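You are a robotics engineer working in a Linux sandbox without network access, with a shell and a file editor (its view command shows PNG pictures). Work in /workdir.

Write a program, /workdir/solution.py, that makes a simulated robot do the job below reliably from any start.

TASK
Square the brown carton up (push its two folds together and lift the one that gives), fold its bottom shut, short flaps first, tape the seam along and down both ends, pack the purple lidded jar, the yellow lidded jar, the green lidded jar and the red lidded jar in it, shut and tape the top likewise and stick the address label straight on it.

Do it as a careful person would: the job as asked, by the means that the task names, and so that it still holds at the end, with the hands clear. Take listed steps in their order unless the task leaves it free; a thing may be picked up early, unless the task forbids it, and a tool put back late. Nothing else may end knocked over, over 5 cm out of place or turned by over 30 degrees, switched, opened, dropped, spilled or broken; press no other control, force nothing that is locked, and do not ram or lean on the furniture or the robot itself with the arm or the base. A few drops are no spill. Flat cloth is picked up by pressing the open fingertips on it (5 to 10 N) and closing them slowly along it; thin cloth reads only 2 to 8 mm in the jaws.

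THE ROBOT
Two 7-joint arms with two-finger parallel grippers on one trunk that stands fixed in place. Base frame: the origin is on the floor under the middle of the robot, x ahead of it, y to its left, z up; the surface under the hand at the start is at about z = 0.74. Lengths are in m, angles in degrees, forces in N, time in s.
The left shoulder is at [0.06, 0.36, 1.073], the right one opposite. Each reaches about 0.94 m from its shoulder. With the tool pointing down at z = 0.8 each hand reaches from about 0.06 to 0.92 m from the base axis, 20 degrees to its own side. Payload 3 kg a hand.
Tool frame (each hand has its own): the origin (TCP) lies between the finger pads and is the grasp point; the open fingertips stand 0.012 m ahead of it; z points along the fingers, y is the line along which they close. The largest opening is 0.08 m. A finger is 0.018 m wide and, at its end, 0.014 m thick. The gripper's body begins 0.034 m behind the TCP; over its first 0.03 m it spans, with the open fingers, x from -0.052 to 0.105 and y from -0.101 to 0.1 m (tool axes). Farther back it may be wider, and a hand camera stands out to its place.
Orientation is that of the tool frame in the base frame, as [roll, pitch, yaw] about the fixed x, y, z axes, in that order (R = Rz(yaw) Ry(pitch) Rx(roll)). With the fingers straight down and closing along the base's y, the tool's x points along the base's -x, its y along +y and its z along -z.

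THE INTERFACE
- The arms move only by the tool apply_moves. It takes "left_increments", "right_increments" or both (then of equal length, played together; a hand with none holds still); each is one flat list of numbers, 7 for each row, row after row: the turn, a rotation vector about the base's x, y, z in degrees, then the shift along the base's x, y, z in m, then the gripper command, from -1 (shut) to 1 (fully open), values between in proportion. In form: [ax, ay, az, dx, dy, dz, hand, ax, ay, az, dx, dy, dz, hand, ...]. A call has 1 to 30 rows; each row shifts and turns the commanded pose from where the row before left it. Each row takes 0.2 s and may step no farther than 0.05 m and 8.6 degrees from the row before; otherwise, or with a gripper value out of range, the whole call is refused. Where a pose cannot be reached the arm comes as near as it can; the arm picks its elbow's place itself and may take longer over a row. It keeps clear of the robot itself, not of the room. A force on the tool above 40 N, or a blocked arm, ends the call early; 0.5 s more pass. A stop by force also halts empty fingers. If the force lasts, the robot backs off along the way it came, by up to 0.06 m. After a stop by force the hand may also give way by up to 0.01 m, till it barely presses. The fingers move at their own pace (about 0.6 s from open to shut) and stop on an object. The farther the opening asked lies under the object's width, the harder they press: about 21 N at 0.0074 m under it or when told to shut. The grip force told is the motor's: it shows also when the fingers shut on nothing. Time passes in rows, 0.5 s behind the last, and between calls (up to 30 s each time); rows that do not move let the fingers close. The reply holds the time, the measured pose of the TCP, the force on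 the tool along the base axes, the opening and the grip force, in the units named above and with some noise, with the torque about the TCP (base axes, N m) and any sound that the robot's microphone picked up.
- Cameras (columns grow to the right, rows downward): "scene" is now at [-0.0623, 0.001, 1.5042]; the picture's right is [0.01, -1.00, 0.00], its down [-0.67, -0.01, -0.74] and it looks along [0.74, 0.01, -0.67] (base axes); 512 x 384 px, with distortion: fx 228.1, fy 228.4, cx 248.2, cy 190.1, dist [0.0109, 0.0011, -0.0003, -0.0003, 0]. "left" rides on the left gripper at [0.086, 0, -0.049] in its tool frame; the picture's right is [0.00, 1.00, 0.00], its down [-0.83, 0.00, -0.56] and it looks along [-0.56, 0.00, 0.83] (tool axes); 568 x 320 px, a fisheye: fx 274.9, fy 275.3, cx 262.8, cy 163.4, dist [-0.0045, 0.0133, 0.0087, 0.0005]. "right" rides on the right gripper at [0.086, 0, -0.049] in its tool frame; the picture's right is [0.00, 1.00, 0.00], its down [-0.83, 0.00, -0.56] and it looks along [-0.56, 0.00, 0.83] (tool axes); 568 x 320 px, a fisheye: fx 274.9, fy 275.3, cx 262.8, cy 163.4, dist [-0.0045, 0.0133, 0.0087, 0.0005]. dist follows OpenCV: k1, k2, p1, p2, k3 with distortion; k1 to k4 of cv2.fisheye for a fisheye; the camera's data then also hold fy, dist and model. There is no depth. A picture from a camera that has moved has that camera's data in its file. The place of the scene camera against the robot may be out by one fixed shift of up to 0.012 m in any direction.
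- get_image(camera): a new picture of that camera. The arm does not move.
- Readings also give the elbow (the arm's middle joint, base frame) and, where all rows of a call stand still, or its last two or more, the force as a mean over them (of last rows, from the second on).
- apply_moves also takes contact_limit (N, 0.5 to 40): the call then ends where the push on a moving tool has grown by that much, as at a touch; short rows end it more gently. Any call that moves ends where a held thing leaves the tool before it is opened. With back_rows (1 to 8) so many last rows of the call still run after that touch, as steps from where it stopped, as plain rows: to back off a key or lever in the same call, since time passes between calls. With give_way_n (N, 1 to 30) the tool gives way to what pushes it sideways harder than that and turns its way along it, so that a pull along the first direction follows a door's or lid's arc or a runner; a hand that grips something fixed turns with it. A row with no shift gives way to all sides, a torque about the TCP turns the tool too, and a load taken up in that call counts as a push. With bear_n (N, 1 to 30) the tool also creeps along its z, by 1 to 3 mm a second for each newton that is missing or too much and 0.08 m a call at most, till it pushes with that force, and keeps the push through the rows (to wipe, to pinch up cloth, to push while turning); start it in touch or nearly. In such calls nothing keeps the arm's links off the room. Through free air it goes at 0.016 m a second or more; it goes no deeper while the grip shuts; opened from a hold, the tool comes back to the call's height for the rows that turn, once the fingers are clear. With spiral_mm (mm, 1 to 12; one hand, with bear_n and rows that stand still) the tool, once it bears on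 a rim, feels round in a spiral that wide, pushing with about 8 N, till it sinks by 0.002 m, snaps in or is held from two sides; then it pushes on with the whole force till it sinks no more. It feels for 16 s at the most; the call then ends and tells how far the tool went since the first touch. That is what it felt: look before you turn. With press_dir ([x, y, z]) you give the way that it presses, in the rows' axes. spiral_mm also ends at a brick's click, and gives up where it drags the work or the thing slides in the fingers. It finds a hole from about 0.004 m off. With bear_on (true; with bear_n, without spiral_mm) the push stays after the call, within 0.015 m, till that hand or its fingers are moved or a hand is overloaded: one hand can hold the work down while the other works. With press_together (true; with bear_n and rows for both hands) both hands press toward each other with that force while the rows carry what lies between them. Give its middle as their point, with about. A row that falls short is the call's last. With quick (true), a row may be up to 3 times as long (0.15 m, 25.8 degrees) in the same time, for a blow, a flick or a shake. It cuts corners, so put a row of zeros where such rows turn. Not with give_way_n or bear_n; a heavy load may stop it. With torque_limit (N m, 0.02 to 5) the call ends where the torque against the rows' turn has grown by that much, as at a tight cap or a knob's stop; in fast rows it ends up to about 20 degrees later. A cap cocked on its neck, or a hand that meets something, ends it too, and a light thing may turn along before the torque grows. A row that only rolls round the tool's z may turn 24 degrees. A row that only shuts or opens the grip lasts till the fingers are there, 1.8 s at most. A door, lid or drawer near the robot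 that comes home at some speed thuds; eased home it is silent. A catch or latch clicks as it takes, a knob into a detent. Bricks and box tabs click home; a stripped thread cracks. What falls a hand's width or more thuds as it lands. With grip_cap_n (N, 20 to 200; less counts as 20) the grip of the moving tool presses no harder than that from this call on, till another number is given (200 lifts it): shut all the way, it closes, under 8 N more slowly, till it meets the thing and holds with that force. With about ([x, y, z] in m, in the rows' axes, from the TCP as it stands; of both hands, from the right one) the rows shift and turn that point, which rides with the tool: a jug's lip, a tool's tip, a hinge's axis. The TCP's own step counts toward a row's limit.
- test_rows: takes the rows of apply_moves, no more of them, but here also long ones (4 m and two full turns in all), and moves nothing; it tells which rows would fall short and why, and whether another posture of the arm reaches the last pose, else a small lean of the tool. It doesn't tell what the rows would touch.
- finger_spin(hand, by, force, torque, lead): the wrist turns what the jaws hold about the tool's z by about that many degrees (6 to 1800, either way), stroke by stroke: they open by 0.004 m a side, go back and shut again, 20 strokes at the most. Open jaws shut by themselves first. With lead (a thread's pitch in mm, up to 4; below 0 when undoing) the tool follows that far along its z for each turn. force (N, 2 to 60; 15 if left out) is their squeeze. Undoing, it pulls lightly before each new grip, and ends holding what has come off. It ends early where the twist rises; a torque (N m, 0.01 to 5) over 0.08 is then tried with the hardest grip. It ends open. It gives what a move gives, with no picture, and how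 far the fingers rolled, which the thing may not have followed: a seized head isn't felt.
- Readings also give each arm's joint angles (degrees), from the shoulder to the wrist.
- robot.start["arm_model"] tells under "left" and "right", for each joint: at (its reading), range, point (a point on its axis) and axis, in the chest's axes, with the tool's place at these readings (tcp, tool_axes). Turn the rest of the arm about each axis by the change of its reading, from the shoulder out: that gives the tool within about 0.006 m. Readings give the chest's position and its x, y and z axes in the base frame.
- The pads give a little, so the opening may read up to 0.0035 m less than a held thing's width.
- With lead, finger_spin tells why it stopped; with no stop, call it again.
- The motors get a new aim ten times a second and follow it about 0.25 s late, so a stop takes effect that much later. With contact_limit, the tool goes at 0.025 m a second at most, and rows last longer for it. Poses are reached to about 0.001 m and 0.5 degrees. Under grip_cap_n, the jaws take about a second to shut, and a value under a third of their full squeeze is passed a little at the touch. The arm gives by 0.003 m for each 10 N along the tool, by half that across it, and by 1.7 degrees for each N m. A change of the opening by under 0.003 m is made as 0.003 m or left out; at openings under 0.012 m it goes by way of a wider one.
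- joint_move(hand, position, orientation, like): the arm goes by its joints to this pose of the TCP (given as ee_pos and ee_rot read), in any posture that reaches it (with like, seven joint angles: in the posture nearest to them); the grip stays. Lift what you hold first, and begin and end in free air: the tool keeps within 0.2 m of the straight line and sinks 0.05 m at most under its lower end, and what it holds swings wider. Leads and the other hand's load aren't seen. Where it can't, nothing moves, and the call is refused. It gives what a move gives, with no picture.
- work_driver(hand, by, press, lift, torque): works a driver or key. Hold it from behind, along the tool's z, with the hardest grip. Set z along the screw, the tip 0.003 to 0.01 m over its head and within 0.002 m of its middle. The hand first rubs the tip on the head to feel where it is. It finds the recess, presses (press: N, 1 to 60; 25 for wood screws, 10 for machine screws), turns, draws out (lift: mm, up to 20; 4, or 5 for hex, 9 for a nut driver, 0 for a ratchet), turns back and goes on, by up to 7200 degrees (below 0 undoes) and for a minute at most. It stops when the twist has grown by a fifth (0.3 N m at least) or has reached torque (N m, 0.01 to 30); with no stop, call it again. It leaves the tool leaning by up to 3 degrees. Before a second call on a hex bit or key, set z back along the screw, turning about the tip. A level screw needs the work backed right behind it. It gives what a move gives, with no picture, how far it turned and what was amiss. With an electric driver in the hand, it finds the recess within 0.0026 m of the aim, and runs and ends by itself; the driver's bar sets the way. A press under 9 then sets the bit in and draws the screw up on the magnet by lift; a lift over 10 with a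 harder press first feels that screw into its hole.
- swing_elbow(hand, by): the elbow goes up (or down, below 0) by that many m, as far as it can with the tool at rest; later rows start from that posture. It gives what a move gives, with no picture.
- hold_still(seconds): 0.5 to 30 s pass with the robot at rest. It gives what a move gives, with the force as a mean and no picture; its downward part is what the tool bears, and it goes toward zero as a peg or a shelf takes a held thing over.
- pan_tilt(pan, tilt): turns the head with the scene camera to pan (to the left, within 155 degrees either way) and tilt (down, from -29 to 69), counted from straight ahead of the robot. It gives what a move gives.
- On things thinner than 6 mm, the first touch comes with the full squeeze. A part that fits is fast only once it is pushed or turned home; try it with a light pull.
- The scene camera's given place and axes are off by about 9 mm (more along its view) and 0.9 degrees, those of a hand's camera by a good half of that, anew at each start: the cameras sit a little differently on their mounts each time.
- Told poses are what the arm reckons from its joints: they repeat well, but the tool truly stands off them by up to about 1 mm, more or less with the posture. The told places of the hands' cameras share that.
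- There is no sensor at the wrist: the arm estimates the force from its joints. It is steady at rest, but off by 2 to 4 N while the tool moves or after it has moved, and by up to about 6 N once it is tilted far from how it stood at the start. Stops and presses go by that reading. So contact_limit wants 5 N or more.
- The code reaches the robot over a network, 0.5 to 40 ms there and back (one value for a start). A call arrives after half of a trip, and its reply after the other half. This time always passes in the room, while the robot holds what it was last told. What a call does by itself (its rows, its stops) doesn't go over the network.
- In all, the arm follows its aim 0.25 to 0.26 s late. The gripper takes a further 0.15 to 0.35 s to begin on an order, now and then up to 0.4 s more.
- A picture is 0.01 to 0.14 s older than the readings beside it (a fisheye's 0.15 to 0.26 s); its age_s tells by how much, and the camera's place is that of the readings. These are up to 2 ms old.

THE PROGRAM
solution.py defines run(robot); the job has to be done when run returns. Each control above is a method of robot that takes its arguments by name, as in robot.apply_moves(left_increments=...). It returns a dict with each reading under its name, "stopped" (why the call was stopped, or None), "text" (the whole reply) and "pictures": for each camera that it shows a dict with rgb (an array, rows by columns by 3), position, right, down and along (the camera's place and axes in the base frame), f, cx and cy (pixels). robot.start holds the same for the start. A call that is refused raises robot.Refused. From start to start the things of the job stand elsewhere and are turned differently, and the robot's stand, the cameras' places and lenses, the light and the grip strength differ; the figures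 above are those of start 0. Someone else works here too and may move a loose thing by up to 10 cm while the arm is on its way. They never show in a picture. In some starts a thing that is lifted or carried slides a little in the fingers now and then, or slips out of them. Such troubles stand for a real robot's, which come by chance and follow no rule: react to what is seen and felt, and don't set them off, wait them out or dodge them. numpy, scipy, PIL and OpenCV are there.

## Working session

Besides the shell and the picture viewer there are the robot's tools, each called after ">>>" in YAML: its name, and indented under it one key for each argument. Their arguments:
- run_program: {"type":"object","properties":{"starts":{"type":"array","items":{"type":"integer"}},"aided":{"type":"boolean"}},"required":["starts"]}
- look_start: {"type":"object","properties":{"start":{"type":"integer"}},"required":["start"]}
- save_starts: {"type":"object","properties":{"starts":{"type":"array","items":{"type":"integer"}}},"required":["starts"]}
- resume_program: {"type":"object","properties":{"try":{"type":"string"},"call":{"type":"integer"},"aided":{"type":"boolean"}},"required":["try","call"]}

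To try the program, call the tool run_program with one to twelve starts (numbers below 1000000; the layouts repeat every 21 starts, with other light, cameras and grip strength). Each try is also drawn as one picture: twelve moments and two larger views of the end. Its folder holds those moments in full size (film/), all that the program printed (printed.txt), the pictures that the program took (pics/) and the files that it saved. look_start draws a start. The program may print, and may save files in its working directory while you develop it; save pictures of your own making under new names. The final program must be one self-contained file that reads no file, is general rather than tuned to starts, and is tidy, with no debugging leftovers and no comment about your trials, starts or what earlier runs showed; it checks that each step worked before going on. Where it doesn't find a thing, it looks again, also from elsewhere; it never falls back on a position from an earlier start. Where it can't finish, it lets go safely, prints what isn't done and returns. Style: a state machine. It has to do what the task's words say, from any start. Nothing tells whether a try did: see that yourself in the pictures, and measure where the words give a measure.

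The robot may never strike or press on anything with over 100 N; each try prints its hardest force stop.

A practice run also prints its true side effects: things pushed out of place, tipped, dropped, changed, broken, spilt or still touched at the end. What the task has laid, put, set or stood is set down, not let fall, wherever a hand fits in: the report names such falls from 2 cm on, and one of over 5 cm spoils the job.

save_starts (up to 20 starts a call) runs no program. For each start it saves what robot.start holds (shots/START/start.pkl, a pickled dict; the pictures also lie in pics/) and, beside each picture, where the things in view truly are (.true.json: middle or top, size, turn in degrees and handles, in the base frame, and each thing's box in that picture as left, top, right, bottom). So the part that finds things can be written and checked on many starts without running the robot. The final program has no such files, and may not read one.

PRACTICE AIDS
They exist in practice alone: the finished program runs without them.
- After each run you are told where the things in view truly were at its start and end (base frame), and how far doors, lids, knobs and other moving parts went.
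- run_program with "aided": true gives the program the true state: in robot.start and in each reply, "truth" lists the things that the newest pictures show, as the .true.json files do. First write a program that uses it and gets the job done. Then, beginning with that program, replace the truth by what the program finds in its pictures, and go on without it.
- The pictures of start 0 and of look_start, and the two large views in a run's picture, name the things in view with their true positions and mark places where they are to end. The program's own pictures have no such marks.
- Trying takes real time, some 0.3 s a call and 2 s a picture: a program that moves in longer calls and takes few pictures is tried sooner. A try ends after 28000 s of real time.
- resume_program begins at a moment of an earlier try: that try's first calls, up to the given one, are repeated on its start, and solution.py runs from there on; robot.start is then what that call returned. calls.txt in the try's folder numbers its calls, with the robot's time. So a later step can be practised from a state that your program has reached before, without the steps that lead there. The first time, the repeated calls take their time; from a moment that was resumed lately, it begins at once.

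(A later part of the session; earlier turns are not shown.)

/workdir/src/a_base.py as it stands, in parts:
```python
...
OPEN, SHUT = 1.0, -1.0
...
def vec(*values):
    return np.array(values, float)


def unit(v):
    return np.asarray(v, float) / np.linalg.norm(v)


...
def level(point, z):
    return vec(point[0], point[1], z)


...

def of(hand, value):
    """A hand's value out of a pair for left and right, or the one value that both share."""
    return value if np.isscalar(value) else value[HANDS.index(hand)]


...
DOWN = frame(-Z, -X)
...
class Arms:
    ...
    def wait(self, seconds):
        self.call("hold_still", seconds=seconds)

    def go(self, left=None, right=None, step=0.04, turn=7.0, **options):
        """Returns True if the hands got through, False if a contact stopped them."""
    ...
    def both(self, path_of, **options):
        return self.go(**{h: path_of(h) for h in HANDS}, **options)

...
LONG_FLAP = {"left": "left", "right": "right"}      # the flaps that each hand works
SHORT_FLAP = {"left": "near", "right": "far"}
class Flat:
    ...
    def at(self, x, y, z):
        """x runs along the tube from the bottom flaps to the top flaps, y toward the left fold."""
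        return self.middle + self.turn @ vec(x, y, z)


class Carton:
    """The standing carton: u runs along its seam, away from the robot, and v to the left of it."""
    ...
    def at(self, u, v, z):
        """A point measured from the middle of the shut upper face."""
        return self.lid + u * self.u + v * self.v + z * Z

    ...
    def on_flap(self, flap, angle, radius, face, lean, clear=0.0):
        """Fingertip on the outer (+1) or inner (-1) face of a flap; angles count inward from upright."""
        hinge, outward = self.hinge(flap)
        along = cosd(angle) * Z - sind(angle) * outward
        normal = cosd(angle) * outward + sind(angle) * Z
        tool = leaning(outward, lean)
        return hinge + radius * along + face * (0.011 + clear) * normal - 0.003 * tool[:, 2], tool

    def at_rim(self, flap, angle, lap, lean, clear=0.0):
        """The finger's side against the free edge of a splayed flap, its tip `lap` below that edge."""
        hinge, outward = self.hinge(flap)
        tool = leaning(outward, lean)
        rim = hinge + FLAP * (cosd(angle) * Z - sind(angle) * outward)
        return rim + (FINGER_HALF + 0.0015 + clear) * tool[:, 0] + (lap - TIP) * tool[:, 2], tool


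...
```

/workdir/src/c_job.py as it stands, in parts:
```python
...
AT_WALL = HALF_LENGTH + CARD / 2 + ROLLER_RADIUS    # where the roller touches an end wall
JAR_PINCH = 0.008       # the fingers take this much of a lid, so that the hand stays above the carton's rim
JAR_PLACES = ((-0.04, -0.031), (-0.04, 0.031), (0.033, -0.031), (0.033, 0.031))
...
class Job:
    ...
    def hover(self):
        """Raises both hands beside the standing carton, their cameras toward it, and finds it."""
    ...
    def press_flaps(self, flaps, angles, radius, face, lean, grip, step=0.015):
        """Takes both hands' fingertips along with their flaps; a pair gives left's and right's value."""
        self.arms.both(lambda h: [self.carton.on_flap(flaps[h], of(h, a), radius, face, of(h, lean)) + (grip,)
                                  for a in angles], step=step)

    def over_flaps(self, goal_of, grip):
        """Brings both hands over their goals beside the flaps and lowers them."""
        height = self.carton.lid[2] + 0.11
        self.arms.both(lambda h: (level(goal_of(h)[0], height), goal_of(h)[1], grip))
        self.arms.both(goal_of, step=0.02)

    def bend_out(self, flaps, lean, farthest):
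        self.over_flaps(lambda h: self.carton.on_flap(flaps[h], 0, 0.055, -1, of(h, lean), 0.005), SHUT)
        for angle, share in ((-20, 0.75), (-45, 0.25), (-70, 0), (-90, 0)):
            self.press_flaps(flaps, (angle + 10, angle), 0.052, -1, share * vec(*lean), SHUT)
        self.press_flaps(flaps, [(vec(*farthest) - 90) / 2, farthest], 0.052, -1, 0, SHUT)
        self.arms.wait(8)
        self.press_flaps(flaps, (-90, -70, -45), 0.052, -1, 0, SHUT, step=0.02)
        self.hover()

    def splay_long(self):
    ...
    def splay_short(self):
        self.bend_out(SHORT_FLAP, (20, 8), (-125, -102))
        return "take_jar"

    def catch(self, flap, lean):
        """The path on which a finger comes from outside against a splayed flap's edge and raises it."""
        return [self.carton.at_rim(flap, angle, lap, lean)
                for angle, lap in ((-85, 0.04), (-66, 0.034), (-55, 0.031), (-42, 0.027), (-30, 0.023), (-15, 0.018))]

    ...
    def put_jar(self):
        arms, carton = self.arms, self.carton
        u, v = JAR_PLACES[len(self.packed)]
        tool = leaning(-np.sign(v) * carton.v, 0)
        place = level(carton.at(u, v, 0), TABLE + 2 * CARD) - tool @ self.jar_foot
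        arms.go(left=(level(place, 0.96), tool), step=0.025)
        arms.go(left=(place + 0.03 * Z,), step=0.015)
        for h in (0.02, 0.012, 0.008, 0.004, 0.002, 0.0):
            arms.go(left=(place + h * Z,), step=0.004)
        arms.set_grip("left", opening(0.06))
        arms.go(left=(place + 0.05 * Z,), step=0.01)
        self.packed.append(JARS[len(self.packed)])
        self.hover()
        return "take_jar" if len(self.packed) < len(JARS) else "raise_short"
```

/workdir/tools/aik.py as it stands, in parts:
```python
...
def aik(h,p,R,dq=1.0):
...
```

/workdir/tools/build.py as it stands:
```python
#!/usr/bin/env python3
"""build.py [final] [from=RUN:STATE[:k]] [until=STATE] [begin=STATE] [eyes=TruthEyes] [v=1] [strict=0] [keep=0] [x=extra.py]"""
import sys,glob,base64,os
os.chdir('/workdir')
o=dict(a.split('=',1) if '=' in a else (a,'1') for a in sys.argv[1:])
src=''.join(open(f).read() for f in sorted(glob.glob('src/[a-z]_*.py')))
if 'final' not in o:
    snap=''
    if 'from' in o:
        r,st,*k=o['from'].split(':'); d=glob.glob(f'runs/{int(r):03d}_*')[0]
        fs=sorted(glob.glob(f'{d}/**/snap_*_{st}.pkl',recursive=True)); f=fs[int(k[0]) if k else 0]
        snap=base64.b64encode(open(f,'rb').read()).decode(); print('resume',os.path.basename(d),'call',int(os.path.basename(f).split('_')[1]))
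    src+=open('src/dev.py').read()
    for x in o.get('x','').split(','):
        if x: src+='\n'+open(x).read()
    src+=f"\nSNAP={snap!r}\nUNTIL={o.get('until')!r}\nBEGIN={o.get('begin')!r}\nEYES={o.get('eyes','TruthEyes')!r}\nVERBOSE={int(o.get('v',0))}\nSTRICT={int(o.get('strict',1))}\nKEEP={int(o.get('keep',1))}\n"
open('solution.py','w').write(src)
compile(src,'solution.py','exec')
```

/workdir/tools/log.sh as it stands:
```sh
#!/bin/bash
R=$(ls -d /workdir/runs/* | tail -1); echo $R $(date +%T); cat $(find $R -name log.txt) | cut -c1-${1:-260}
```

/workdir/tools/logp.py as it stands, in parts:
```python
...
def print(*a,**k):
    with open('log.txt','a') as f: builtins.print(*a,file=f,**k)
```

```bash
cd /workdir
python3 - <<'E'
s=open('src/c_job.py').read()
old=s[s.index("    def over_flaps(self"):s.index("    def bend_out(self")]
new='''    def over_flaps(self, goal_of, grip):
        """Brings both hands over their goals beside the flaps, well apart on the way, and lowers them."""
        carton = self.carton

        def path(hand):
            position, tool = goal_of(hand)
            above = level(position, carton.lid[2] + 0.11)
            away = level(position - carton.lid, 0)
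            wide = above + max(0.0, 0.125 - np.linalg.norm(away)) * unit(away)
            return [(wide, tool, grip), (above,)]

        self.arms.both(path)
        self.arms.both(goal_of, step=0.02)

'''
s=s.replace(old,new)
s=s.replace("self.bend_out(SHORT_FLAP, (20, 8), (-125, -102))","self.bend_out(SHORT_FLAP, (26, 8), (-125, -102))")
open('src/c_job.py','w').write(s)
E
tools/build.py from=45:splay_short until=fetch_label
```

```text
resume 045_start0 call 193
```

>>> resume_program:
  try: "045_start0"
  call: 193
  aided: true

```text
start 0: the program ran to its end; ended at 373 s after 12 calls; force stops 0; side effects: jam carton left top is still touched; picture: runs/046_start0/film.png
truly, at the start (base frame, m): brown carton middle [0.713, 0.023, 0.742], turned -82.0 degrees; purple lidded jar middle [0.771, 0.291, 0.782], turned -103.0 degrees; brown carton inside top [0.669, 0.017, 0.813], turned -82.0 degrees; yellow lidded jar middle [0.763, 0.201, 0.782], turned -85.0 degrees; green lidded jar middle [0.857, 0.283, 0.782], turned -90.0 degrees; red lidded jar middle [0.849, 0.193, 0.782], turned -107.0 degrees; address label middle [0.826, -0.281, 0.815], turned -85.0 degrees; brown carton back bottom flap middle [0.646, -0.127, 0.751], turned to 0.0 degrees (shut 90.0, open 0.0); brown carton back wall middle [0.732, -0.115, 0.751], turned to 178.0 degrees (shut 90.0, open 0.0); label feeder middle [0.852, -0.278, 0.777], turned -85.0 degrees; brown carton back top flap middle [0.817, -0.104, 0.751], turned to 0.0 degrees (shut 90.0, open 0.0); brown carton front bottom flap middle [0.627, 0.012, 0.742], turned to 0.0 degrees (shut 90.0, open 0.0); red tape gun middle [0.762, -0.451, 0.769], turned 14.0 degrees; brown carton left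 bottom flap middle [0.628, 0.037, 0.748], turned to 0.0 degrees (shut 90.0, open 0.0)
truly, at the end (base frame, m): brown carton middle [0.653, -0.162, 0.792], turned 173.0 degrees; purple lidded jar middle [0.771, 0.291, 0.782], turned -103.0 degrees; yellow lidded jar middle [0.763, 0.201, 0.782], turned -85.0 degrees; green lidded jar middle [0.857, 0.283, 0.782], turned -90.0 degrees; red lidded jar middle [0.849, 0.193, 0.782], turned -107.0 degrees; address label middle [0.826, -0.281, 0.815], turned -85.0 degrees; brown carton left top flap middle [0.786, -0.105, 0.857], turned to -60.4 degrees (shut 90.0, open 0.0); brown carton right top flap middle [0.529, -0.075, 0.849], turned to -73.7 degrees (shut 90.0, open 0.0); brown carton right wall middle [0.563, -0.078, 0.792], turned to 87.3 degrees (shut 90.0, open 0.0); brown carton left wall middle [0.755, -0.103, 0.792], turned to 87.3 degrees (shut 90.0, open 0.0); brown carton right bottom flap middle [0.599, -0.081, 0.746], turned to 89.8 degrees (shut 90.0, open 0.0); brown carton left bottom flap middle [0.72, -0.1, 0.746], turned to 89.8 degrees (shut 90.0, open 0.0); brown carton back top flap middle [0.669, 0.014, 0.855], turned to -69.9 degrees (shut 90.0, open 0.0); brown carton back wall middle [0.665, -0.019, 0.792], turned to 92.7 degrees (shut 90.0, open 0.0); brown carton front top flap middle [0.649, -0.195, 0.855], turned to -69.9 degrees (shut 90.0, open 0.0); brown carton front bottom flap middle [0.658, -0.127, 0.742], turned to 90.2 degrees (shut 90.0, open 0.0)
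truly, parts that move: brown carton back bottom flap turns from 90 (shut) to 0 (open) degrees: 0 at the start, -69.2 to 90.4 on the way, 90.2 at the end; brown carton back wall turns from 90 (shut) to 0 (open) degrees: 178 at the start, 91.8 to 178 on the way, 92.7 at the end; brown carton back top flap turns from 90 (shut) to 0 (open) degrees: 0 at the start, -118.1 to 4.2 on the way, -69.9 at the end; brown carton front bottom flap turns from 90 (shut) to 0 (open) degrees: 0 at the start, -68.4 to 90.3 on the way, 90.2 at the end; brown carton left bottom flap turns from 90 (shut) to 0 (open) degrees: 0 at the start, 0 to 102.1 on the way, 89.8 at the end; brown carton right bottom flap turns from 90 (shut) to 0 (open) degrees: -0 at the start, -0 to 102.3 on the way, 89.8 at the end; brown carton left wall turns from 90 (shut) to 0 (open) degrees: 84.7 at the start, 84.7 to 88.2 on the way, 87.3 at the end; brown carton right wall turns from 90 (shut) to 0 (open) degrees: 84.7 at the start, 84.7 to 88.2 on the way, 87.3 at the end
```

```bash
cd /workdir && tools/log.sh 200
```

```text
/workdir/runs/046_start0 23:47:46
== splay_short (after call 193)
194 t356 over_flaps:414 |L [574,-81,956] F[1.1,1.1,-2.5] g0.0 |R [739,-93,956] F[1.5,-1.3,-1.9] g0.0
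195 t357 over_flaps:415 |L [574,-80,897] F[2.2,-0.6,-1.1] g0.0 |R [739,-93,898] F[-0.1,-0.8,0.5] g0.0
196 t358 press_flaps:400 |L [553,-78,897] F[6.1,0.4,0.1] g0.0 |R [761,-94,896] F[-4.8,0.4,2.0] g0.0
197 t359 press_flaps:400 |L [533,-78,890] F[4.8,-0.8,-0.3] g0.0 |R [783,-95,888] F[-3.6,0.2,2.4] g0.0
198 t360 press_flaps:400 |L [518,-76,873] F[5.3,0.1,0.1] g0.0 |R [799,-98,872] F[-0.8,-0.2,3.8] g0.0
199 t361 press_flaps:400 |L [511,-75,855] F[4.6,0.4,0.7] g0.0 |R [806,-98,855] F[-1.1,-1.5,3.6] g0.0
200 t363 press_flaps:400 |L [513,-76,824] F[-0.7,0.0,1.5] g0.0 |R [808,-98,845] F[-1.2,-1.5,5.0] g0.0
201 t371 bend_out:422 |L [513,-76,824] F[-0.4,0.0,1.1] g0.0 |R [808,-98,844] F[-1.1,-1.3,4.2] g0.0
202 t373 press_flaps:400 |L [522,-76,876] F[0.8,0.0,-3.7] g0.0 |R [792,-97,879] F[0.8,1.0,-0.6] g0.0 >> left hand out of reach, approached as far as the arm can: row 4 (row 4: the arm would meet the o
SETBACK splay_short the left hand fell short of its aim
```

```bash
cd /workdir && python3 - <<'E'
s=open('src/c_job.py').read()
old=s[s.index("    def bend_out(self"):s.index("    def catch(self")]
new='''    def bend_out(self, flaps, lean, last_lean, farthest):
        self.over_flaps(lambda h: self.carton.on_flap(flaps[h], 0, 0.055, -1, of(h, lean), 0.005), SHUT)
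        for angle, share in ((-20, 0.25), (-45, 0.75), (-70, 1), (-90, 1)):
            self.press_flaps(flaps, (angle + 10, angle), 0.052, -1, between(lean, last_lean, share), SHUT)
        self.press_flaps(flaps, [between((-90, -90), farthest, 0.5), farthest], 0.052, -1, last_lean, SHUT)
        self.arms.wait(8)
        self.press_flaps(flaps, (-90, -70, -45), 0.052, -1, last_lean, SHUT, step=0.02)
        self.hover()

    def splay_long(self):
        """Bends the long flaps outward, out of the way of the short ones and of the hand that packs."""
        upright = self.carton.upright
        self.bend_out(LONG_FLAP, (20, 20), (0, 0), (-118, -118) if upright else (-90, -90))
        return "splay_short" if upright else "fold_short"

    def splay_short(self):
        self.bend_out(SHORT_FLAP, (26, 8), (22, 0), (-125, -102))
        return "take_jar"

'''
s=s.replace(old,new)
open('src/c_job.py','w').write(s)
s=open('src/a_base.py').read()
s=s.replace('''def of(hand, value):''','''def between(a, b, share):
    return (1 - share) * np.asarray(a, float) + share * np.asarray(b, float)


def of(hand, value):''')
open('src/a_base.py','w').write(s)
E
tools/build.py from=45:splay_short until=fetch_label
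```

```text
resume 045_start0 call 193
```

>>> resume_program:
  try: "045_start0"
  call: 193
  aided: true

```text
start 0: the program ran to its end; ended at 435 s after 56 calls; force stops 0; side effects: none; picture: runs/047_start0/film.png
truly, at the start (base frame, m): brown carton middle [0.713, 0.023, 0.742], turned -82.0 degrees; purple lidded jar middle [0.771, 0.291, 0.782], turned -103.0 degrees; brown carton inside top [0.669, 0.017, 0.813], turned -82.0 degrees; yellow lidded jar middle [0.763, 0.201, 0.782], turned -85.0 degrees; green lidded jar middle [0.857, 0.283, 0.782], turned -90.0 degrees; red lidded jar middle [0.849, 0.193, 0.782], turned -107.0 degrees; address label middle [0.826, -0.281, 0.815], turned -85.0 degrees; brown carton back bottom flap middle [0.646, -0.127, 0.751], turned to 0.0 degrees (shut 90.0, open 0.0); brown carton back wall middle [0.732, -0.115, 0.751], turned to 178.0 degrees (shut 90.0, open 0.0); label feeder middle [0.852, -0.278, 0.777], turned -85.0 degrees; brown carton back top flap middle [0.817, -0.104, 0.751], turned to 0.0 degrees (shut 90.0, open 0.0); brown carton front bottom flap middle [0.627, 0.012, 0.742], turned to 0.0 degrees (shut 90.0, open 0.0); red tape gun middle [0.762, -0.451, 0.769], turned 14.0 degrees; brown carton left bottom flap middle [0.628, 0.037, 0.748], turned to 0.0 degrees (shut 90.0, open 0.0)
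truly, at the end (base frame, m): brown carton middle [0.657, -0.163, 0.792], turned 172.0 degrees; purple lidded jar middle [0.618, -0.117, 0.779], turned 164.0 degrees; brown carton inside top [0.667, -0.092, 0.748], turned 172.0 degrees; yellow lidded jar middle [0.628, -0.054, 0.779], turned 10.0 degrees; green lidded jar middle [0.857, 0.283, 0.782], turned -90.0 degrees; red lidded jar middle [0.849, 0.193, 0.782], turned -107.0 degrees; address label middle [0.826, -0.281, 0.815], turned -85.0 degrees; brown carton back top flap middle [0.675, 0.014, 0.855], turned to -69.8 degrees (shut 90.0, open 0.0); brown carton right top flap middle [0.534, -0.075, 0.851], turned to -70.3 degrees (shut 90.0, open 0.0); brown carton front top flap middle [0.653, -0.196, 0.855], turned to -69.9 degrees (shut 90.0, open 0.0); brown carton back wall middle [0.67, -0.02, 0.792], turned to 92.7 degrees (shut 90.0, open 0.0); brown carton right wall middle [0.568, -0.078, 0.792], turned to 87.3 degrees (shut 90.0, open 0.0); brown carton left top flap middle [0.79, -0.107, 0.857], turned to -59.1 degrees (shut 90.0, open 0.0); brown carton left wall middle [0.76, -0.104, 0.792], turned to 87.3 degrees (shut 90.0, open 0.0); brown carton right bottom flap middle [0.603, -0.081, 0.746], turned to 89.8 degrees (shut 90.0, open 0.0); brown carton back bottom flap middle [0.665, -0.055, 0.742], turned to 90.1 degrees (shut 90.0, open 0.0)
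truly, parts that move: brown carton back bottom flap turns from 90 (shut) to 0 (open) degrees: 0 at the start, 0 to 90.2 on the way, 90.1 at the end; brown carton back wall turns from 90 (shut) to 0 (open) degrees: 178 at the start, 92.7 to 178 on the way, 92.7 at the end; brown carton back top flap turns from 90 (shut) to 0 (open) degrees: 0 at the start, -70.1 to 0 on the way, -69.8 at the end; brown carton front bottom flap turns from 90 (shut) to 0 (open) degrees: 0 at the start, 0 to 90.2 on the way, 90.1 at the end; brown carton left bottom flap turns from 90 (shut) to 0 (open) degrees: 0 at the start, 0 to 89.9 on the way, 89.8 at the end; brown carton front top flap turns from 90 (shut) to 0 (open) degrees: -70.1 at the start, -70.1 to -69.9 on the way, -69.9 at the end; brown carton right top flap turns from 90 (shut) to 0 (open) degrees: -0 at the start, -118.5 to -0 on the way, -70.3 at the end; brown carton left top flap turns from 90 (shut) to 0 (open) degrees: 0 at the start, -101.2 to 0 on the way, -59.1 at the end
```

```bash
cd /workdir && tools/log.sh 200 | tail -n +11
```

```text
202 t372 press_flaps:404 |L [530,-77,887] F[0.5,0.2,-3.7] g0.0 |R [784,-96,887] F[1.6,-0.9,-0.2] g0.0
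203 t373 hover:302 |L [530,-77,985] F[2.5,0.5,-3.9] g0.0 |R [784,-97,984] F[-0.1,0.3,-2.1] g0.0
204 t376 hover:303 |L [634,5,985] F[1.1,-0.6,-3.2] g79.8 |R [621,-174,985] F[2.9,1.0,1.2] g79.6
   CARTON [666.0, -90.2, 792.0] yaw -7.1 skew 2.3 tilt 90 {'left': -70, 'right': -70, 'near': -70, 'far': -60}
== take_jar (after call 206)
207 t380 take_jar:643 |L [678,241,981] F[1.2,-0.4,-3.3] g79.8 |R [551,-328,1001] F[2.7,1.3,1.1] g79.6
   SEEN purple lidded jar [0.771, 0.291, 0.782] -103.0 0
209 t381 take_jar:649 |L [770,292,849] F[-0.2,0.3,-1.1] g67.9
210 t382 take_jar:650 |L [769,292,819] F[-0.1,-0.3,-1.6] g67.9
211 t384 take_jar:651 |L [769,292,819] F[-0.6,0.4,0.2] g49.7
212 t385 take_jar:652 |L [769,291,849] F[1.3,0.8,-5.7] g49.7
213 t387 take_jar:653 |L [739,294,960] F[0.9,1.4,-6.0] g49.7
== put_jar (after call 213)
214 t391 put_jar:662 |L [621,-116,961] F[1.0,2.3,-6.1] g49.7
215 t393 put_jar:663 |L [621,-116,846] F[0.7,0.8,-2.5] g49.7
216 t394 put_jar:665 |L [621,-116,835] F[0.6,0.5,-2.3] g49.7
217 t395 put_jar:665 |L [620,-116,827] F[1.2,1.2,-4.0] g49.7
218 t396 put_jar:665 |L [621,-116,824] F[1.3,0.6,-4.8] g49.7
219 t396 put_jar:665 |L [621,-116,820] F[0.8,0.6,-4.5] g49.7
220 t397 put_jar:665 |L [621,-115,818] F[0.6,0.0,-3.1] g49.7
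221 t398 put_jar:665 |L [620,-116,817] F[-0.2,0.0,-1.0] g49.7
222 t399 put_jar:666 |L [621,-116,816] F[1.3,-0.2,-0.8] g59.3
223 t401 put_jar:667 |L [621,-116,866] F[1.0,0.4,-4.4] g59.5
224 t402 hover:302 |L [621,-116,985] F[0.7,1.0,-2.8] g59.5 |R [552,-329,1000] F[0.2,-1.4,0.4] g79.6
225 t405 hover:303 |L [645,3,986] F[-0.1,2.2,-3.6] g79.6 |R [627,-175,985] F[1.0,-2.7,-1.5] g79.6
   CARTON [663.8, -91.2, 792.0] yaw -7.7 skew 2.5 tilt 90 {'left': -70, 'right': -70, 'near': -70, 'far': -59}
== take_jar (after call 227)
228 t408 take_jar:643 |L [678,240,981] F[1.3,-0.5,-3.2] g79.6 |R [551,-329,1000] F[0.7,-1.2,-2.0] g79.6
   SEEN yellow lidded jar [0.763, 0.201, 0.782] -85.0 0
230 t410 take_jar:649 |L [761,201,849] F[1.2,0.6,-2.0] g67.6
231 t411 take_jar:650 |L [761,201,819] F[0.8,0.3,-1.8] g67.6
232 t413 take_jar:651 |L [761,201,819] F[0.7,0.7,-2.0] g50.2
233 t414 take_jar:652 |L [760,200,848] F[0.4,1.4,-6.4] g50.2
234 t415 take_jar:653 |L [731,207,960] F[1.6,-0.2,-4.7] g50.2
== put_jar (after call 234)
235 t419 put_jar:662 |L [627,-56,961] F[1.2,-0.3,-5.6] g50.2 q[46,34,-12,87,8,60,114]
236 t421 put_jar:663 |L [626,-56,845] F[0.9,-0.5,-3.5] g50.2 q[45,43,-11,89,10,48,113]
237 t422 put_jar:665 |L [626,-56,836] F[0.1,1.0,-2.0] g50.2 q[45,44,-11,89,10,47,113]
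238 t423 put_jar:665 |L [626,-56,827] F[1.3,0.1,-3.5] g50.2 q[45,45,-10,89,10,47,113]
239 t424 put_jar:665 |L [626,-56,824] F[2.2,-0.3,-3.2] g50.2 q[45,46,-10,89,10,46,113]
240 t424 put_jar:665 |L [627,-56,820] F[1.3,-0.3,-3.2] g50.2 q[45,46,-10,89,10,46,113]
241 t425 put_jar:665 |L [627,-56,818] F[1.1,-0.9,-1.9] g50.2 q[45,46,-10,89,10,46,113]
242 t426 put_jar:665 |L [627,-56,816] F[1.4,0.0,-1.4] g50.2 q[45,46,-10,89,10,46,113]
243 t428 put_jar:666 |L [627,-56,816] F[1.6,0.1,-0.5] g60.1 q[45,46,-10,89,10,46,113]
244 t429 put_jar:667 |L [626,-56,865] F[1.8,0.6,-3.2] g60.1 q[45,41,-11,90,9,50,113]
245 t430 hover:302 |L [626,-56,985] F[0.9,-0.5,-3.1] g60.1 q[46,32,-12,86,7,62,115] |R [551,-329,1000] F[-1.1,-2.9,1.2] g79.6
246 t435 hover:303 |L [629,-46,986] F[0.8,0.5,-2.8] g80.1 q[84,86,-101,81,87,103,119] |R [568,-294,996] F[-0.5,0.8,0.2] g79.6 >> left hand out of reach, approached as far as the arm can: row 6 (row 6:
SETBACK put_jar the left hand fell short of its aim
```

```bash
cd /workdir && python3 - <<'E'
s=open('src/c_job.py').read()
s=s.replace('''        arms.go(left=(place + 0.05 * Z,), step=0.01)
        self.packed.append''','''        arms.go(left=(place + 0.05 * Z,), step=0.01)
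        arms.go(left=[(level(place, 0.96),), (carton.at(-0.03, 0.06, 0.14), DOWN)])
        self.packed.append''')
open('src/c_job.py','w').write(s)
E
tools/build.py from=47:put_jar:1 until=fetch_label
```

```text
resume 047_start0 call 234
```

>>> resume_program:
  try: "047_start0"
  call: 234
  aided: true

```text
start 0: the program ran to its end; ended at 463 s after 34 calls; force stops 0; side effects: jam carton front top is still touched; jam carton left top is still touched; gift jar1 was dropped, not set down; yellow lidded jar was let fall 6 cm into its place; picture: runs/048_start0/film.png
truly, at the start (base frame, m): brown carton middle [0.713, 0.023, 0.742], turned -82.0 degrees; purple lidded jar middle [0.771, 0.291, 0.782], turned -103.0 degrees; brown carton inside top [0.669, 0.017, 0.813], turned -82.0 degrees; yellow lidded jar middle [0.763, 0.201, 0.782], turned -85.0 degrees; green lidded jar middle [0.857, 0.283, 0.782], turned -90.0 degrees; red lidded jar middle [0.849, 0.193, 0.782], turned -107.0 degrees; address label middle [0.826, -0.281, 0.815], turned -85.0 degrees; brown carton back bottom flap middle [0.646, -0.127, 0.751], turned to 0.0 degrees (shut 90.0, open 0.0); brown carton back wall middle [0.732, -0.115, 0.751], turned to 178.0 degrees (shut 90.0, open 0.0); label feeder middle [0.852, -0.278, 0.777], turned -85.0 degrees; brown carton back top flap middle [0.817, -0.104, 0.751], turned to 0.0 degrees (shut 90.0, open 0.0); brown carton front bottom flap middle [0.627, 0.012, 0.742], turned to 0.0 degrees (shut 90.0, open 0.0); red tape gun middle [0.762, -0.451, 0.769], turned 14.0 degrees; brown carton left bottom flap middle [0.628, 0.037, 0.748], turned to 0.0 degrees (shut 90.0, open 0.0)
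truly, at the end (base frame, m): brown carton middle [0.664, -0.166, 0.792], turned 172.0 degrees; purple lidded jar middle [0.625, -0.12, 0.779], turned 164.0 degrees; brown carton inside top [0.674, -0.095, 0.748], turned 172.0 degrees; green lidded jar middle [0.706, -0.132, 0.779], turned 176.0 degrees; red lidded jar middle [0.849, 0.193, 0.782], turned -107.0 degrees; address label middle [0.826, -0.281, 0.815], turned -85.0 degrees; brown carton left wall middle [0.767, -0.107, 0.792], turned to 87.3 degrees (shut 90.0, open 0.0); brown carton left bottom flap middle [0.731, -0.104, 0.745], turned to 89.7 degrees (shut 90.0, open 0.0); brown carton front bottom flap middle [0.669, -0.13, 0.742], turned to 90.1 degrees (shut 90.0, open 0.0); brown carton front top flap middle [0.66, -0.199, 0.855], turned to -70.5 degrees (shut 90.0, open 0.0); brown carton left top flap middle [0.802, -0.11, 0.845], turned to -80.6 degrees (shut 90.0, open 0.0); brown carton back bottom flap middle [0.673, -0.058, 0.742], turned to 90.1 degrees (shut 90.0, open 0.0); brown carton back wall middle [0.677, -0.023, 0.792], turned to 92.7 degrees (shut 90.0, open 0.0); brown carton right bottom flap middle [0.61, -0.084, 0.745], turned to 89.7 degrees (shut 90.0, open 0.0); brown carton right wall middle [0.575, -0.081, 0.792], turned to 87.3 degrees (shut 90.0, open 0.0); brown carton back top flap middle [0.682, 0.01, 0.855], turned to -69.8 degrees (shut 90.0, open 0.0)
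truly, parts that move: brown carton back bottom flap turns from 90 (shut) to 0 (open) degrees: 0 at the start, 0 to 90.2 on the way, 90.1 at the end; brown carton back wall turns from 90 (shut) to 0 (open) degrees: 178 at the start, 92.7 to 178 on the way, 92.7 at the end; brown carton back top flap turns from 90 (shut) to 0 (open) degrees: 0 at the start, -70.1 to 0 on the way, -69.8 at the end; brown carton front bottom flap turns from 90 (shut) to 0 (open) degrees: 0 at the start, 0 to 90.2 on the way, 90.1 at the end; brown carton left bottom flap turns from 90 (shut) to 0 (open) degrees: 0 at the start, 0 to 89.9 on the way, 89.7 at the end; brown carton front top flap turns from 90 (shut) to 0 (open) degrees: -70.1 at the start, -81.8 to -69.9 on the way, -70.5 at the end; brown carton right top flap turns from 90 (shut) to 0 (open) degrees: -0 at the start, -118.5 to -0 on the way, -70.3 at the end; brown carton left top flap turns from 90 (shut) to 0 (open) degrees: 0 at the start, -101.2 to 0 on the way, -80.6 at the end
```

```bash
cd /workdir && tools/log.sh 200 | tail -n +11
```

```text
243 t429 put_jar:666 |L [631,-59,804] F[0.9,-1.0,-1.1] g60.3 q[43,50,-9,84,11,50,112]
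244 t430 put_jar:667 |L [633,-58,841] F[0.8,0.3,-3.6] g60.3 q[45,45,-10,87,10,48,113]
245 t434 put_jar:668 |L [647,-30,960] F[0.5,-0.5,-2.8] g60.3
246 t435 hover:302 |L [647,-30,960] F[0.0,-0.5,-2.8] g60.3 |R [551,-329,1000] F[0.6,-1.6,0.8] g79.6
247 t438 hover:303 |L [651,-1,960] F[1.0,-0.3,-3.0] g80.1 |R [623,-175,985] F[1.1,-0.8,-0.6] g79.6
   CARTON [664.0, -91.2, 792.0] yaw -7.7 skew 2.9 tilt 90 {'left': -70, 'right': -70, 'near': -70, 'far': -59}
== take_jar (after call 249)
250 t442 take_jar:643 |L [685,237,957] F[1.3,0.1,-2.7] g80.1 |R [551,-329,1000] F[2.5,-1.9,-0.3] g79.6
   SEEN green lidded jar [0.857, 0.283, 0.782] -90.0 0
252 t444 take_jar:649 |L [861,280,824] F[0.8,0.1,-2.8] g68.1
253 t445 take_jar:650 |L [861,280,794] F[-0.4,0.6,-1.3] g68.1
254 t446 take_jar:651 |L [861,280,794] F[-0.2,0.1,-1.4] g47.6
255 t447 take_jar:652 |L [862,280,824] F[1.6,0.8,-5.3] g47.6
256 t449 take_jar:653 |L [831,283,936] F[0.3,0.4,-4.7] g47.6
== put_jar (after call 256)
257 t454 put_jar:662 |L [696,-132,937] F[0.2,0.5,-3.4] g47.6
258 t456 put_jar:663 |L [697,-133,821] F[1.3,1.1,-3.2] g47.6
259 t457 put_jar:665 |L [698,-133,812] F[2.2,1.1,-1.1] g47.6 NEAR [green l.body 4]
260 t458 put_jar:665 |L [697,-133,806] F[1.9,-0.5,0.2] g47.6 NEAR [green l.body 6]
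261 t458 put_jar:665 |L [700,-134,805] F[-4.3,1.9,6.0] g47.6 T[-0.05,-0.62,-0.02] NEAR [green l.body 10]
262 t459 put_jar:665 |L [702,-135,804] F[-3.9,4.6,11.5] g47.6 T[-0.15,-0.79,0.01] NEAR [green l.stalk 9]
263 t460 put_jar:665 |L [702,-135,804] F[-4.3,3.8,14.2] g47.6 T[-0.2,-0.99,0.07] NEAR [green l.stalk 11]
264 t461 put_jar:665 |L [703,-135,804] F[-3.0,5.3,16.2] g47.6 T[-0.26,-0.98,0.05] NEAR [green l.stalk 11]
265 t463 put_jar:666 |L [705,-137,806] F[1.2,0.4,0.3] g59.5 >> left hand out of reach, approached as far as the arm can: row 1 (row 1: the arm is stretched; short by 0.0 m and 3.0 degrees)
SETBACK put_jar the left hand fell short of its aim
```

```bash
cd /workdir && tools/log.sh 250 | head -11; sed -n 228,240p runs/048_start0/calls.txt; sed -n 230,238p runs/047_start0/calls.txt
```

```text
/workdir/runs/048_start0 23:53:02
== put_jar (after call 234)
235 t419 put_jar:662 |L [632,-58,936] F[1.6,0.3,-3.6] g0.0 q[46,37,-12,86,8,58,114]
236 t421 put_jar:663 |L [633,-58,820] F[0.6,0.4,-1.0] g0.0 q[44,47,-10,87,10,47,113]
237 t422 put_jar:665 |L [633,-58,811] F[-0.7,1.7,1.6] g0.0 q[44,48,-10,86,10,47,112]
238 t423 put_jar:665 |L [632,-58,805] F[-1.9,1.3,5.5] g0.0 q[44,49,-10,86,10,47,112]
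239 t424 put_jar:665 |L [631,-58,805] F[-3.6,3.5,12.3] g0.0 q[44,49,-10,86,11,47,112] T[0.1,0.77,0.03]
240 t424 put_jar:665 |L [631,-58,804] F[-4.6,4.9,17.9] g0.0 q[44,49,-9,85,11,48,112] T[0.18,1.08,0.02]
241 t425 put_jar:665 |L [632,-59,804] F[-4.0,2.7,20.9] g0.0 q[44,49,-9,85,11,48,112] T[0.31,1.29,-0.05]
242 t426 put_jar:665 |L [632,-59,804] F[-4.9,3.6,24.4] g0.0 q[44,50,-9,84,11,49,112] T[0.34,1.49,-0.05]
243 t429 put_jar:666 |L [631,-59,804] F[0.9,-1.0,-1.1] g60.3 q[43,50,-9,84,11,50,112]
228 408.4 s apply_moves
229 408.4 s get_image
230 410.0 s apply_moves
231 411.1 s apply_moves
232 412.8 s apply_moves
233 413.9 s apply_moves
234 415.3 s apply_moves
235 418.8 s apply_moves
236 420.9 s apply_moves
237 422.0 s apply_moves
238 422.9 s apply_moves
239 423.6 s apply_moves
240 424.4 s apply_moves
230 410.0 s apply_moves
231 411.1 s apply_moves
232 412.8 s apply_moves
233 413.9 s apply_moves
234 415.4 s apply_moves
235 418.8 s apply_moves
236 420.9 s apply_moves
237 422.0 s apply_moves
238 422.9 s apply_moves
```

View /workdir/runs/048_start0/film.png

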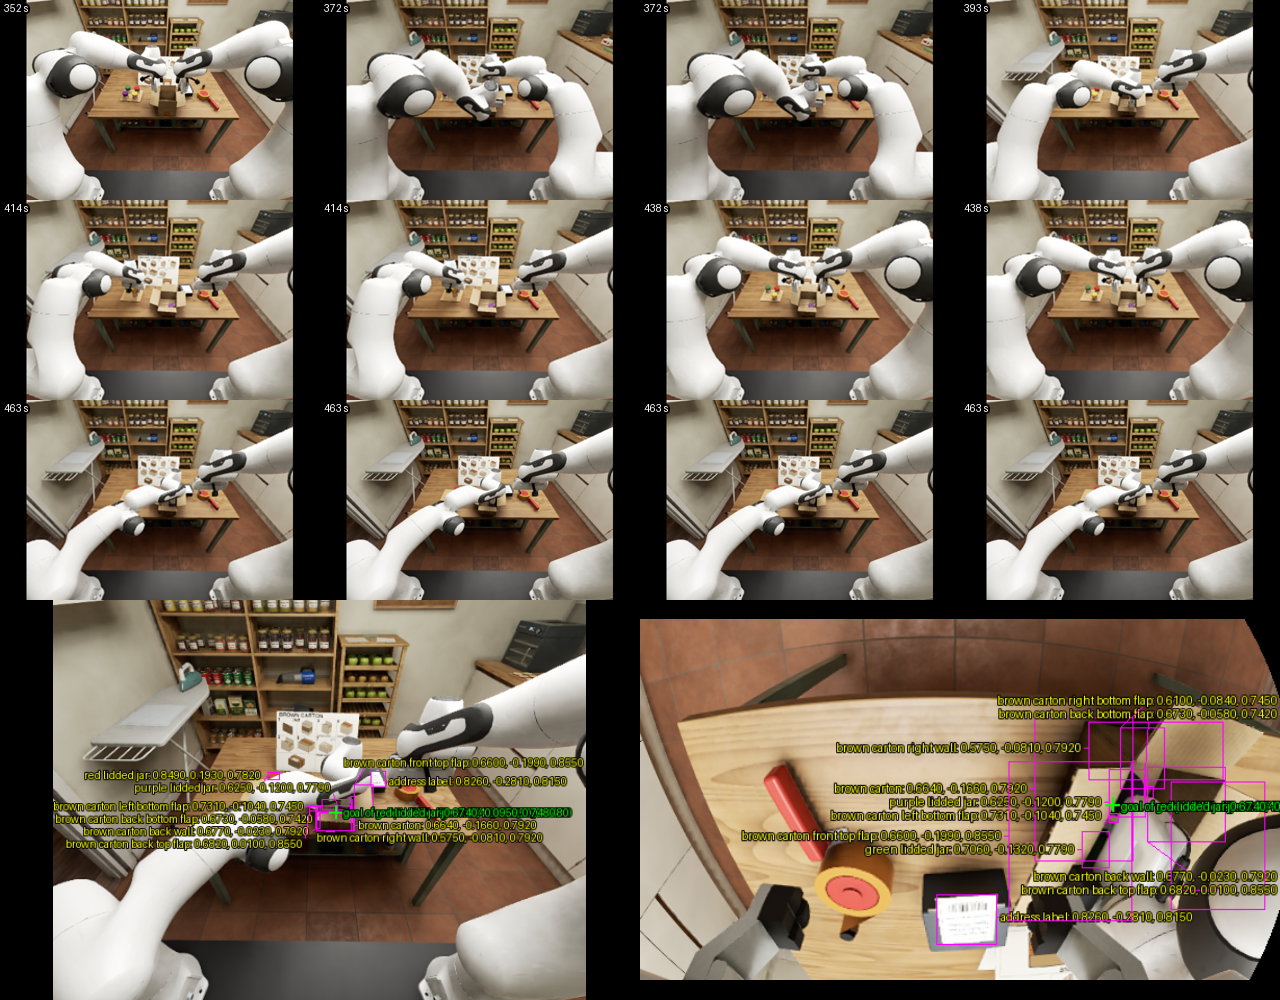

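```bash
cd /workdir
sed -i 's/^JAR_PINCH = 0.008 /JAR_PINCH = 0.013 /' src/c_job.py && tools/build.py from=47:take_jar:1 until=fetch_label
```

```text
resume 047_start0 call 227
```

>>> resume_program:
  try: "047_start0"
  call: 227
  aided: true

```text
start 0: the program ran to its end; ended at 507 s after 70 calls; force stops 0; side effects: none; picture: runs/049_start0/film.png
truly, at the start (base frame, m): brown carton middle [0.713, 0.023, 0.742], turned -82.0 degrees; purple lidded jar middle [0.771, 0.291, 0.782], turned -103.0 degrees; brown carton inside top [0.669, 0.017, 0.813], turned -82.0 degrees; yellow lidded jar middle [0.763, 0.201, 0.782], turned -85.0 degrees; green lidded jar middle [0.857, 0.283, 0.782], turned -90.0 degrees; red lidded jar middle [0.849, 0.193, 0.782], turned -107.0 degrees; address label middle [0.826, -0.281, 0.815], turned -85.0 degrees; brown carton back bottom flap middle [0.646, -0.127, 0.751], turned to 0.0 degrees (shut 90.0, open 0.0); brown carton back wall middle [0.732, -0.115, 0.751], turned to 178.0 degrees (shut 90.0, open 0.0); label feeder middle [0.852, -0.278, 0.777], turned -85.0 degrees; brown carton back top flap middle [0.817, -0.104, 0.751], turned to 0.0 degrees (shut 90.0, open 0.0); brown carton front bottom flap middle [0.627, 0.012, 0.742], turned to 0.0 degrees (shut 90.0, open 0.0); red tape gun middle [0.762, -0.451, 0.769], turned 14.0 degrees; brown carton left bottom flap middle [0.628, 0.037, 0.748], turned to 0.0 degrees (shut 90.0, open 0.0)
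truly, at the end (base frame, m): brown carton middle [0.657, -0.163, 0.792], turned 172.0 degrees; purple lidded jar middle [0.618, -0.117, 0.779], turned 164.0 degrees; brown carton inside top [0.667, -0.091, 0.748], turned 172.0 degrees; yellow lidded jar middle [0.627, -0.054, 0.779], turned 6.0 degrees; green lidded jar middle [0.692, -0.129, 0.779], turned -179.0 degrees; red lidded jar middle [0.701, -0.068, 0.779], turned -13.0 degrees; address label middle [0.826, -0.281, 0.815], turned -85.0 degrees; brown carton left top flap middle [0.79, -0.107, 0.857], turned to -59.5 degrees (shut 90.0, open 0.0); brown carton right top flap middle [0.534, -0.075, 0.851], turned to -70.3 degrees (shut 90.0, open 0.0); brown carton left wall middle [0.76, -0.104, 0.792], turned to 87.2 degrees (shut 90.0, open 0.0); brown carton right wall middle [0.568, -0.078, 0.792], turned to 87.2 degrees (shut 90.0, open 0.0); brown carton front top flap middle [0.653, -0.196, 0.855], turned to -69.9 degrees (shut 90.0, open 0.0); brown carton back top flap middle [0.675, 0.014, 0.855], turned to -69.8 degrees (shut 90.0, open 0.0); brown carton left bottom flap middle [0.724, -0.101, 0.745], turned to 89.7 degrees (shut 90.0, open 0.0); label feeder middle [0.852, -0.278, 0.777], turned -85.0 degrees; brown carton right bottom flap middle [0.603, -0.081, 0.745], turned to 89.7 degrees (shut 90.0, open 0.0)
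truly, parts that move: brown carton back bottom flap turns from 90 (shut) to 0 (open) degrees: 0 at the start, 0 to 90.2 on the way, 90.1 at the end; brown carton back wall turns from 90 (shut) to 0 (open) degrees: 178 at the start, 92.7 to 178 on the way, 92.8 at the end; brown carton back top flap turns from 90 (shut) to 0 (open) degrees: 0 at the start, -70.1 to 0 on the way, -69.8 at the end; brown carton front bottom flap turns from 90 (shut) to 0 (open) degrees: 0 at the start, 0 to 90.2 on the way, 90.1 at the end; brown carton left bottom flap turns from 90 (shut) to 0 (open) degrees: 0 at the start, 0 to 89.9 on the way, 89.7 at the end; brown carton front top flap turns from 90 (shut) to 0 (open) degrees: -70.1 at the start, -70.1 to -69.9 on the way, -69.9 at the end; brown carton right top flap turns from 90 (shut) to 0 (open) degrees: -0 at the start, -118.5 to -0 on the way, -70.3 at the end; brown carton left top flap turns from 90 (shut) to 0 (open) degrees: 0 at the start, -101.2 to 0 on the way, -59.5 at the end
```

```bash
cd /workdir && tools/log.sh 170 | grep -v "put_jar:665" | tail -n +8
```

```text
233 t414 take_jar:652 |L [761,201,844] F[1.3,1.6,-6.1] g50.2
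234 t416 take_jar:653 |L [731,207,960] F[1.9,0.3,-4.8] g50.2
== put_jar (after call 234)
235 t419 put_jar:662 |L [627,-56,961] F[0.9,0.0,-5.1] g50.2 q[46,34,-12,87,8,60,114]
236 t421 put_jar:663 |L [627,-56,841] F[-0.4,0.3,-2.7] g50.2 q[45,44,-11,90,10,48,113]
243 t428 put_jar:666 |L [626,-56,811] F[1.8,0.3,1.2] g59.8 q[45,47,-10,88,11,46,113]
244 t429 put_jar:667 |L [626,-56,861] F[2.4,0.9,-3.9] g60.1 q[45,42,-11,89,10,50,113]
245 t433 put_jar:668 |L [641,-28,986] F[0.1,-0.2,-2.7] g60.1
246 t434 hover:302 |L [641,-28,986] F[0.0,-0.5,-2.7] g60.1 |R [551,-329,1000] F[-0.8,-0.4,0.6] g79.6
247 t437 hover:303 |L [645,1,986] F[-0.7,0.0,-2.6] g80.1 |R [623,-175,985] F[0.2,0.5,0.6] g79.6
   CARTON [663.8, -91.0, 792.0] yaw -7.7 skew 2.6 tilt 90 {'left': -70, 'right': -70, 'near': -70, 'far': -59}
== take_jar (after call 249)
250 t440 take_jar:643 |L [679,239,982] F[0.9,-0.2,-3.2] g80.1 |R [551,-330,1000] F[-0.3,1.0,-0.6] g79.6
   SEEN green lidded jar [0.857, 0.283, 0.782] -90.0 0
252 t442 take_jar:649 |L [856,281,846] F[-0.3,0.2,-2.2] g68.1
253 t443 take_jar:650 |L [856,282,816] F[0.8,0.6,-1.9] g68.1
254 t445 take_jar:651 |L [856,282,816] F[1.5,1.2,-2.1] g49.9
255 t446 take_jar:652 |L [855,282,845] F[0.1,0.2,-5.2] g49.9
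256 t448 take_jar:653 |L [825,285,962] F[1.4,0.5,-5.1] g49.9
== put_jar (after call 256)
257 t452 put_jar:662 |L [690,-131,962] F[0.6,-0.3,-4.1] g49.9
258 t454 put_jar:663 |L [690,-130,843] F[0.3,0.5,-4.2] g49.9
265 t462 put_jar:666 |L [691,-132,819] F[-0.2,1.0,-0.7] g59.5
266 t464 put_jar:667 |L [690,-131,862] F[0.0,0.0,-3.1] g59.5
267 t468 put_jar:668 |L [642,-28,986] F[1.7,-1.2,-2.9] g59.5
268 t468 hover:302 |L [642,-28,987] F[1.8,-0.6,-2.5] g59.5 |R [551,-329,1000] F[1.6,-1.7,1.0] g79.6
269 t472 hover:303 |L [645,1,987] F[2.1,-0.5,-1.6] g79.6 |R [623,-175,984] F[0.2,-0.5,0.2] g79.6
   CARTON [663.8, -91.0, 792.0] yaw -7.7 skew 2.6 tilt 90 {'left': -70, 'right': -70, 'near': -70, 'far': -60}
== take_jar (after call 271)
272 t475 take_jar:643 |L [679,239,983] F[0.9,-1.1,-2.0] g79.6 |R [551,-329,1000] F[2.5,0.9,2.8] g79.6
   SEEN red lidded jar [0.849, 0.193, 0.782] -107.0 0
274 t477 take_jar:649 |L [848,192,847] F[0.6,1.8,-3.3] g67.6
275 t478 take_jar:650 |L [848,192,817] F[1.8,0.9,-2.8] g67.6
276 t480 take_jar:651 |L [848,192,816] F[1.7,1.6,-3.1] g49.9
277 t481 take_jar:652 |L [848,192,846] F[1.5,0.6,-5.0] g49.9
278 t483 take_jar:653 |L [819,198,964] F[0.1,1.3,-4.0] g49.9
== put_jar (after call 278)
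279 t486 put_jar:662 |L [701,-60,963] F[1.9,0.3,-5.9] g49.9 q[40,48,-10,63,8,70,112]
280 t488 put_jar:663 |L [702,-61,844] F[0.6,0.3,-3.5] g49.9 q[39,56,-9,66,9,58,111]
287 t495 put_jar:666 |L [702,-61,814] F[0.7,0.7,0.4] g60.1 q[39,59,-9,65,9,56,111]
288 t496 put_jar:667 |L [702,-61,863] F[1.1,0.4,-4.0] g60.1 q[39,55,-9,66,9,60,111]
289 t500 put_jar:668 |L [643,-30,988] F[1.5,-1.0,-3.0] g60.1
290 t501 hover:302 |L [643,-29,989] F[1.6,-0.7,-3.7] g60.1 |R [551,-329,1000] F[0.4,-0.7,1.1] g79.6
291 t504 hover:303 |L [647,0,989] F[1.0,0.3,-2.2] g80.1 |R [622,-175,984] F[2.0,-3.2,-1.3] g79.6
   CARTON [663.8, -91.0, 792.0] yaw -7.7 skew 2.6 tilt 90 {'left': -70, 'right': -70, 'near': -70, 'far': -60}
== raise_short (after call 293)
294 t507 over_flaps:418 |L [492,-71,959] F[2.4,0.8,-3.0] g0.0 |R [835,-119,958] F[1.1,-1.4,0.1] g0.0 >> right hand out of reach, approached as far as the arm can: row 13 
SETBACK raise_short the right hand fell short of its aim
```

```bash
cd /workdir && cat > tmp/k7.py <<'E'
import sys; sys.path.insert(0,'tools'); sys.path.insert(0,'src')
from aik import *
from a_base import Carton,leaning,vec
for C,yaw in (((0.664,-0.091),-7.7),((0.655,-0.08),-6),((0.67,-0.075),-4)):
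  c=Carton(vec(*C,0),yaw,True)
  for lean in (-3,-8,-13,-18):
    out=[]
    for ang,lap in ((-80,0.04),(-66,0.034)):
      p,R=c.at_rim('far',ang,lap,lean,0.007)
      for z in (0.93,p[2]):
        q,m=aik('right',vec(p[0],p[1],z),R)
        out.append((round(float(m.max()),0),round(float(q[m.argmax(),3]))) if len(q) else None)
    print(C,lean,p.round(3),out)
E
python3 tmp/k7.py
```

```text
(0.664, -0.091) -3 [ 0.842 -0.115  0.847] [None, None, None, None]
(0.664, -0.091) -8 [ 0.844 -0.115  0.848] [(12.0, 40), (12.0, 40), (18.0, 46), (19.0, 47)]
(0.664, -0.091) -13 [ 0.845 -0.115  0.85 ] [(25.0, 53), (24.0, 52), (29.0, 57), (29.0, 57)]
(0.664, -0.091) -18 [ 0.847 -0.116  0.852] [(33.0, 61), (31.0, 59), (36.0, 64), (35.0, 63)]
(0.655, -0.08) -3 [ 0.833 -0.099  0.847] [None, None, None, (2.0, 30)]
(0.655, -0.08) -8 [ 0.835 -0.099  0.848] [(16.0, 44), (16.0, 44), (21.0, 49), (22.0, 50)]
(0.655, -0.08) -13 [ 0.837 -0.099  0.85 ] [(27.0, 55), (26.0, 54), (30.0, 58), (30.0, 58)]
(0.655, -0.08) -18 [ 0.838 -0.099  0.852] [(34.0, 62), (33.0, 61), (37.0, 65), (37.0, 65)]
(0.67, -0.075) -3 [ 0.849 -0.088  0.847] [None, None, None, None]
(0.67, -0.075) -8 [ 0.851 -0.088  0.848] [None, None, None, None]
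(0.67, -0.075) -13 [ 0.852 -0.088  0.85 ] [(10.0, 38), (7.0, 35), (17.0, 45), (17.0, 45)]
(0.67, -0.075) -18 [ 0.854 -0.088  0.852] [(23.0, 51), (21.0, 49), (28.0, 56), (27.0, 55)]
```

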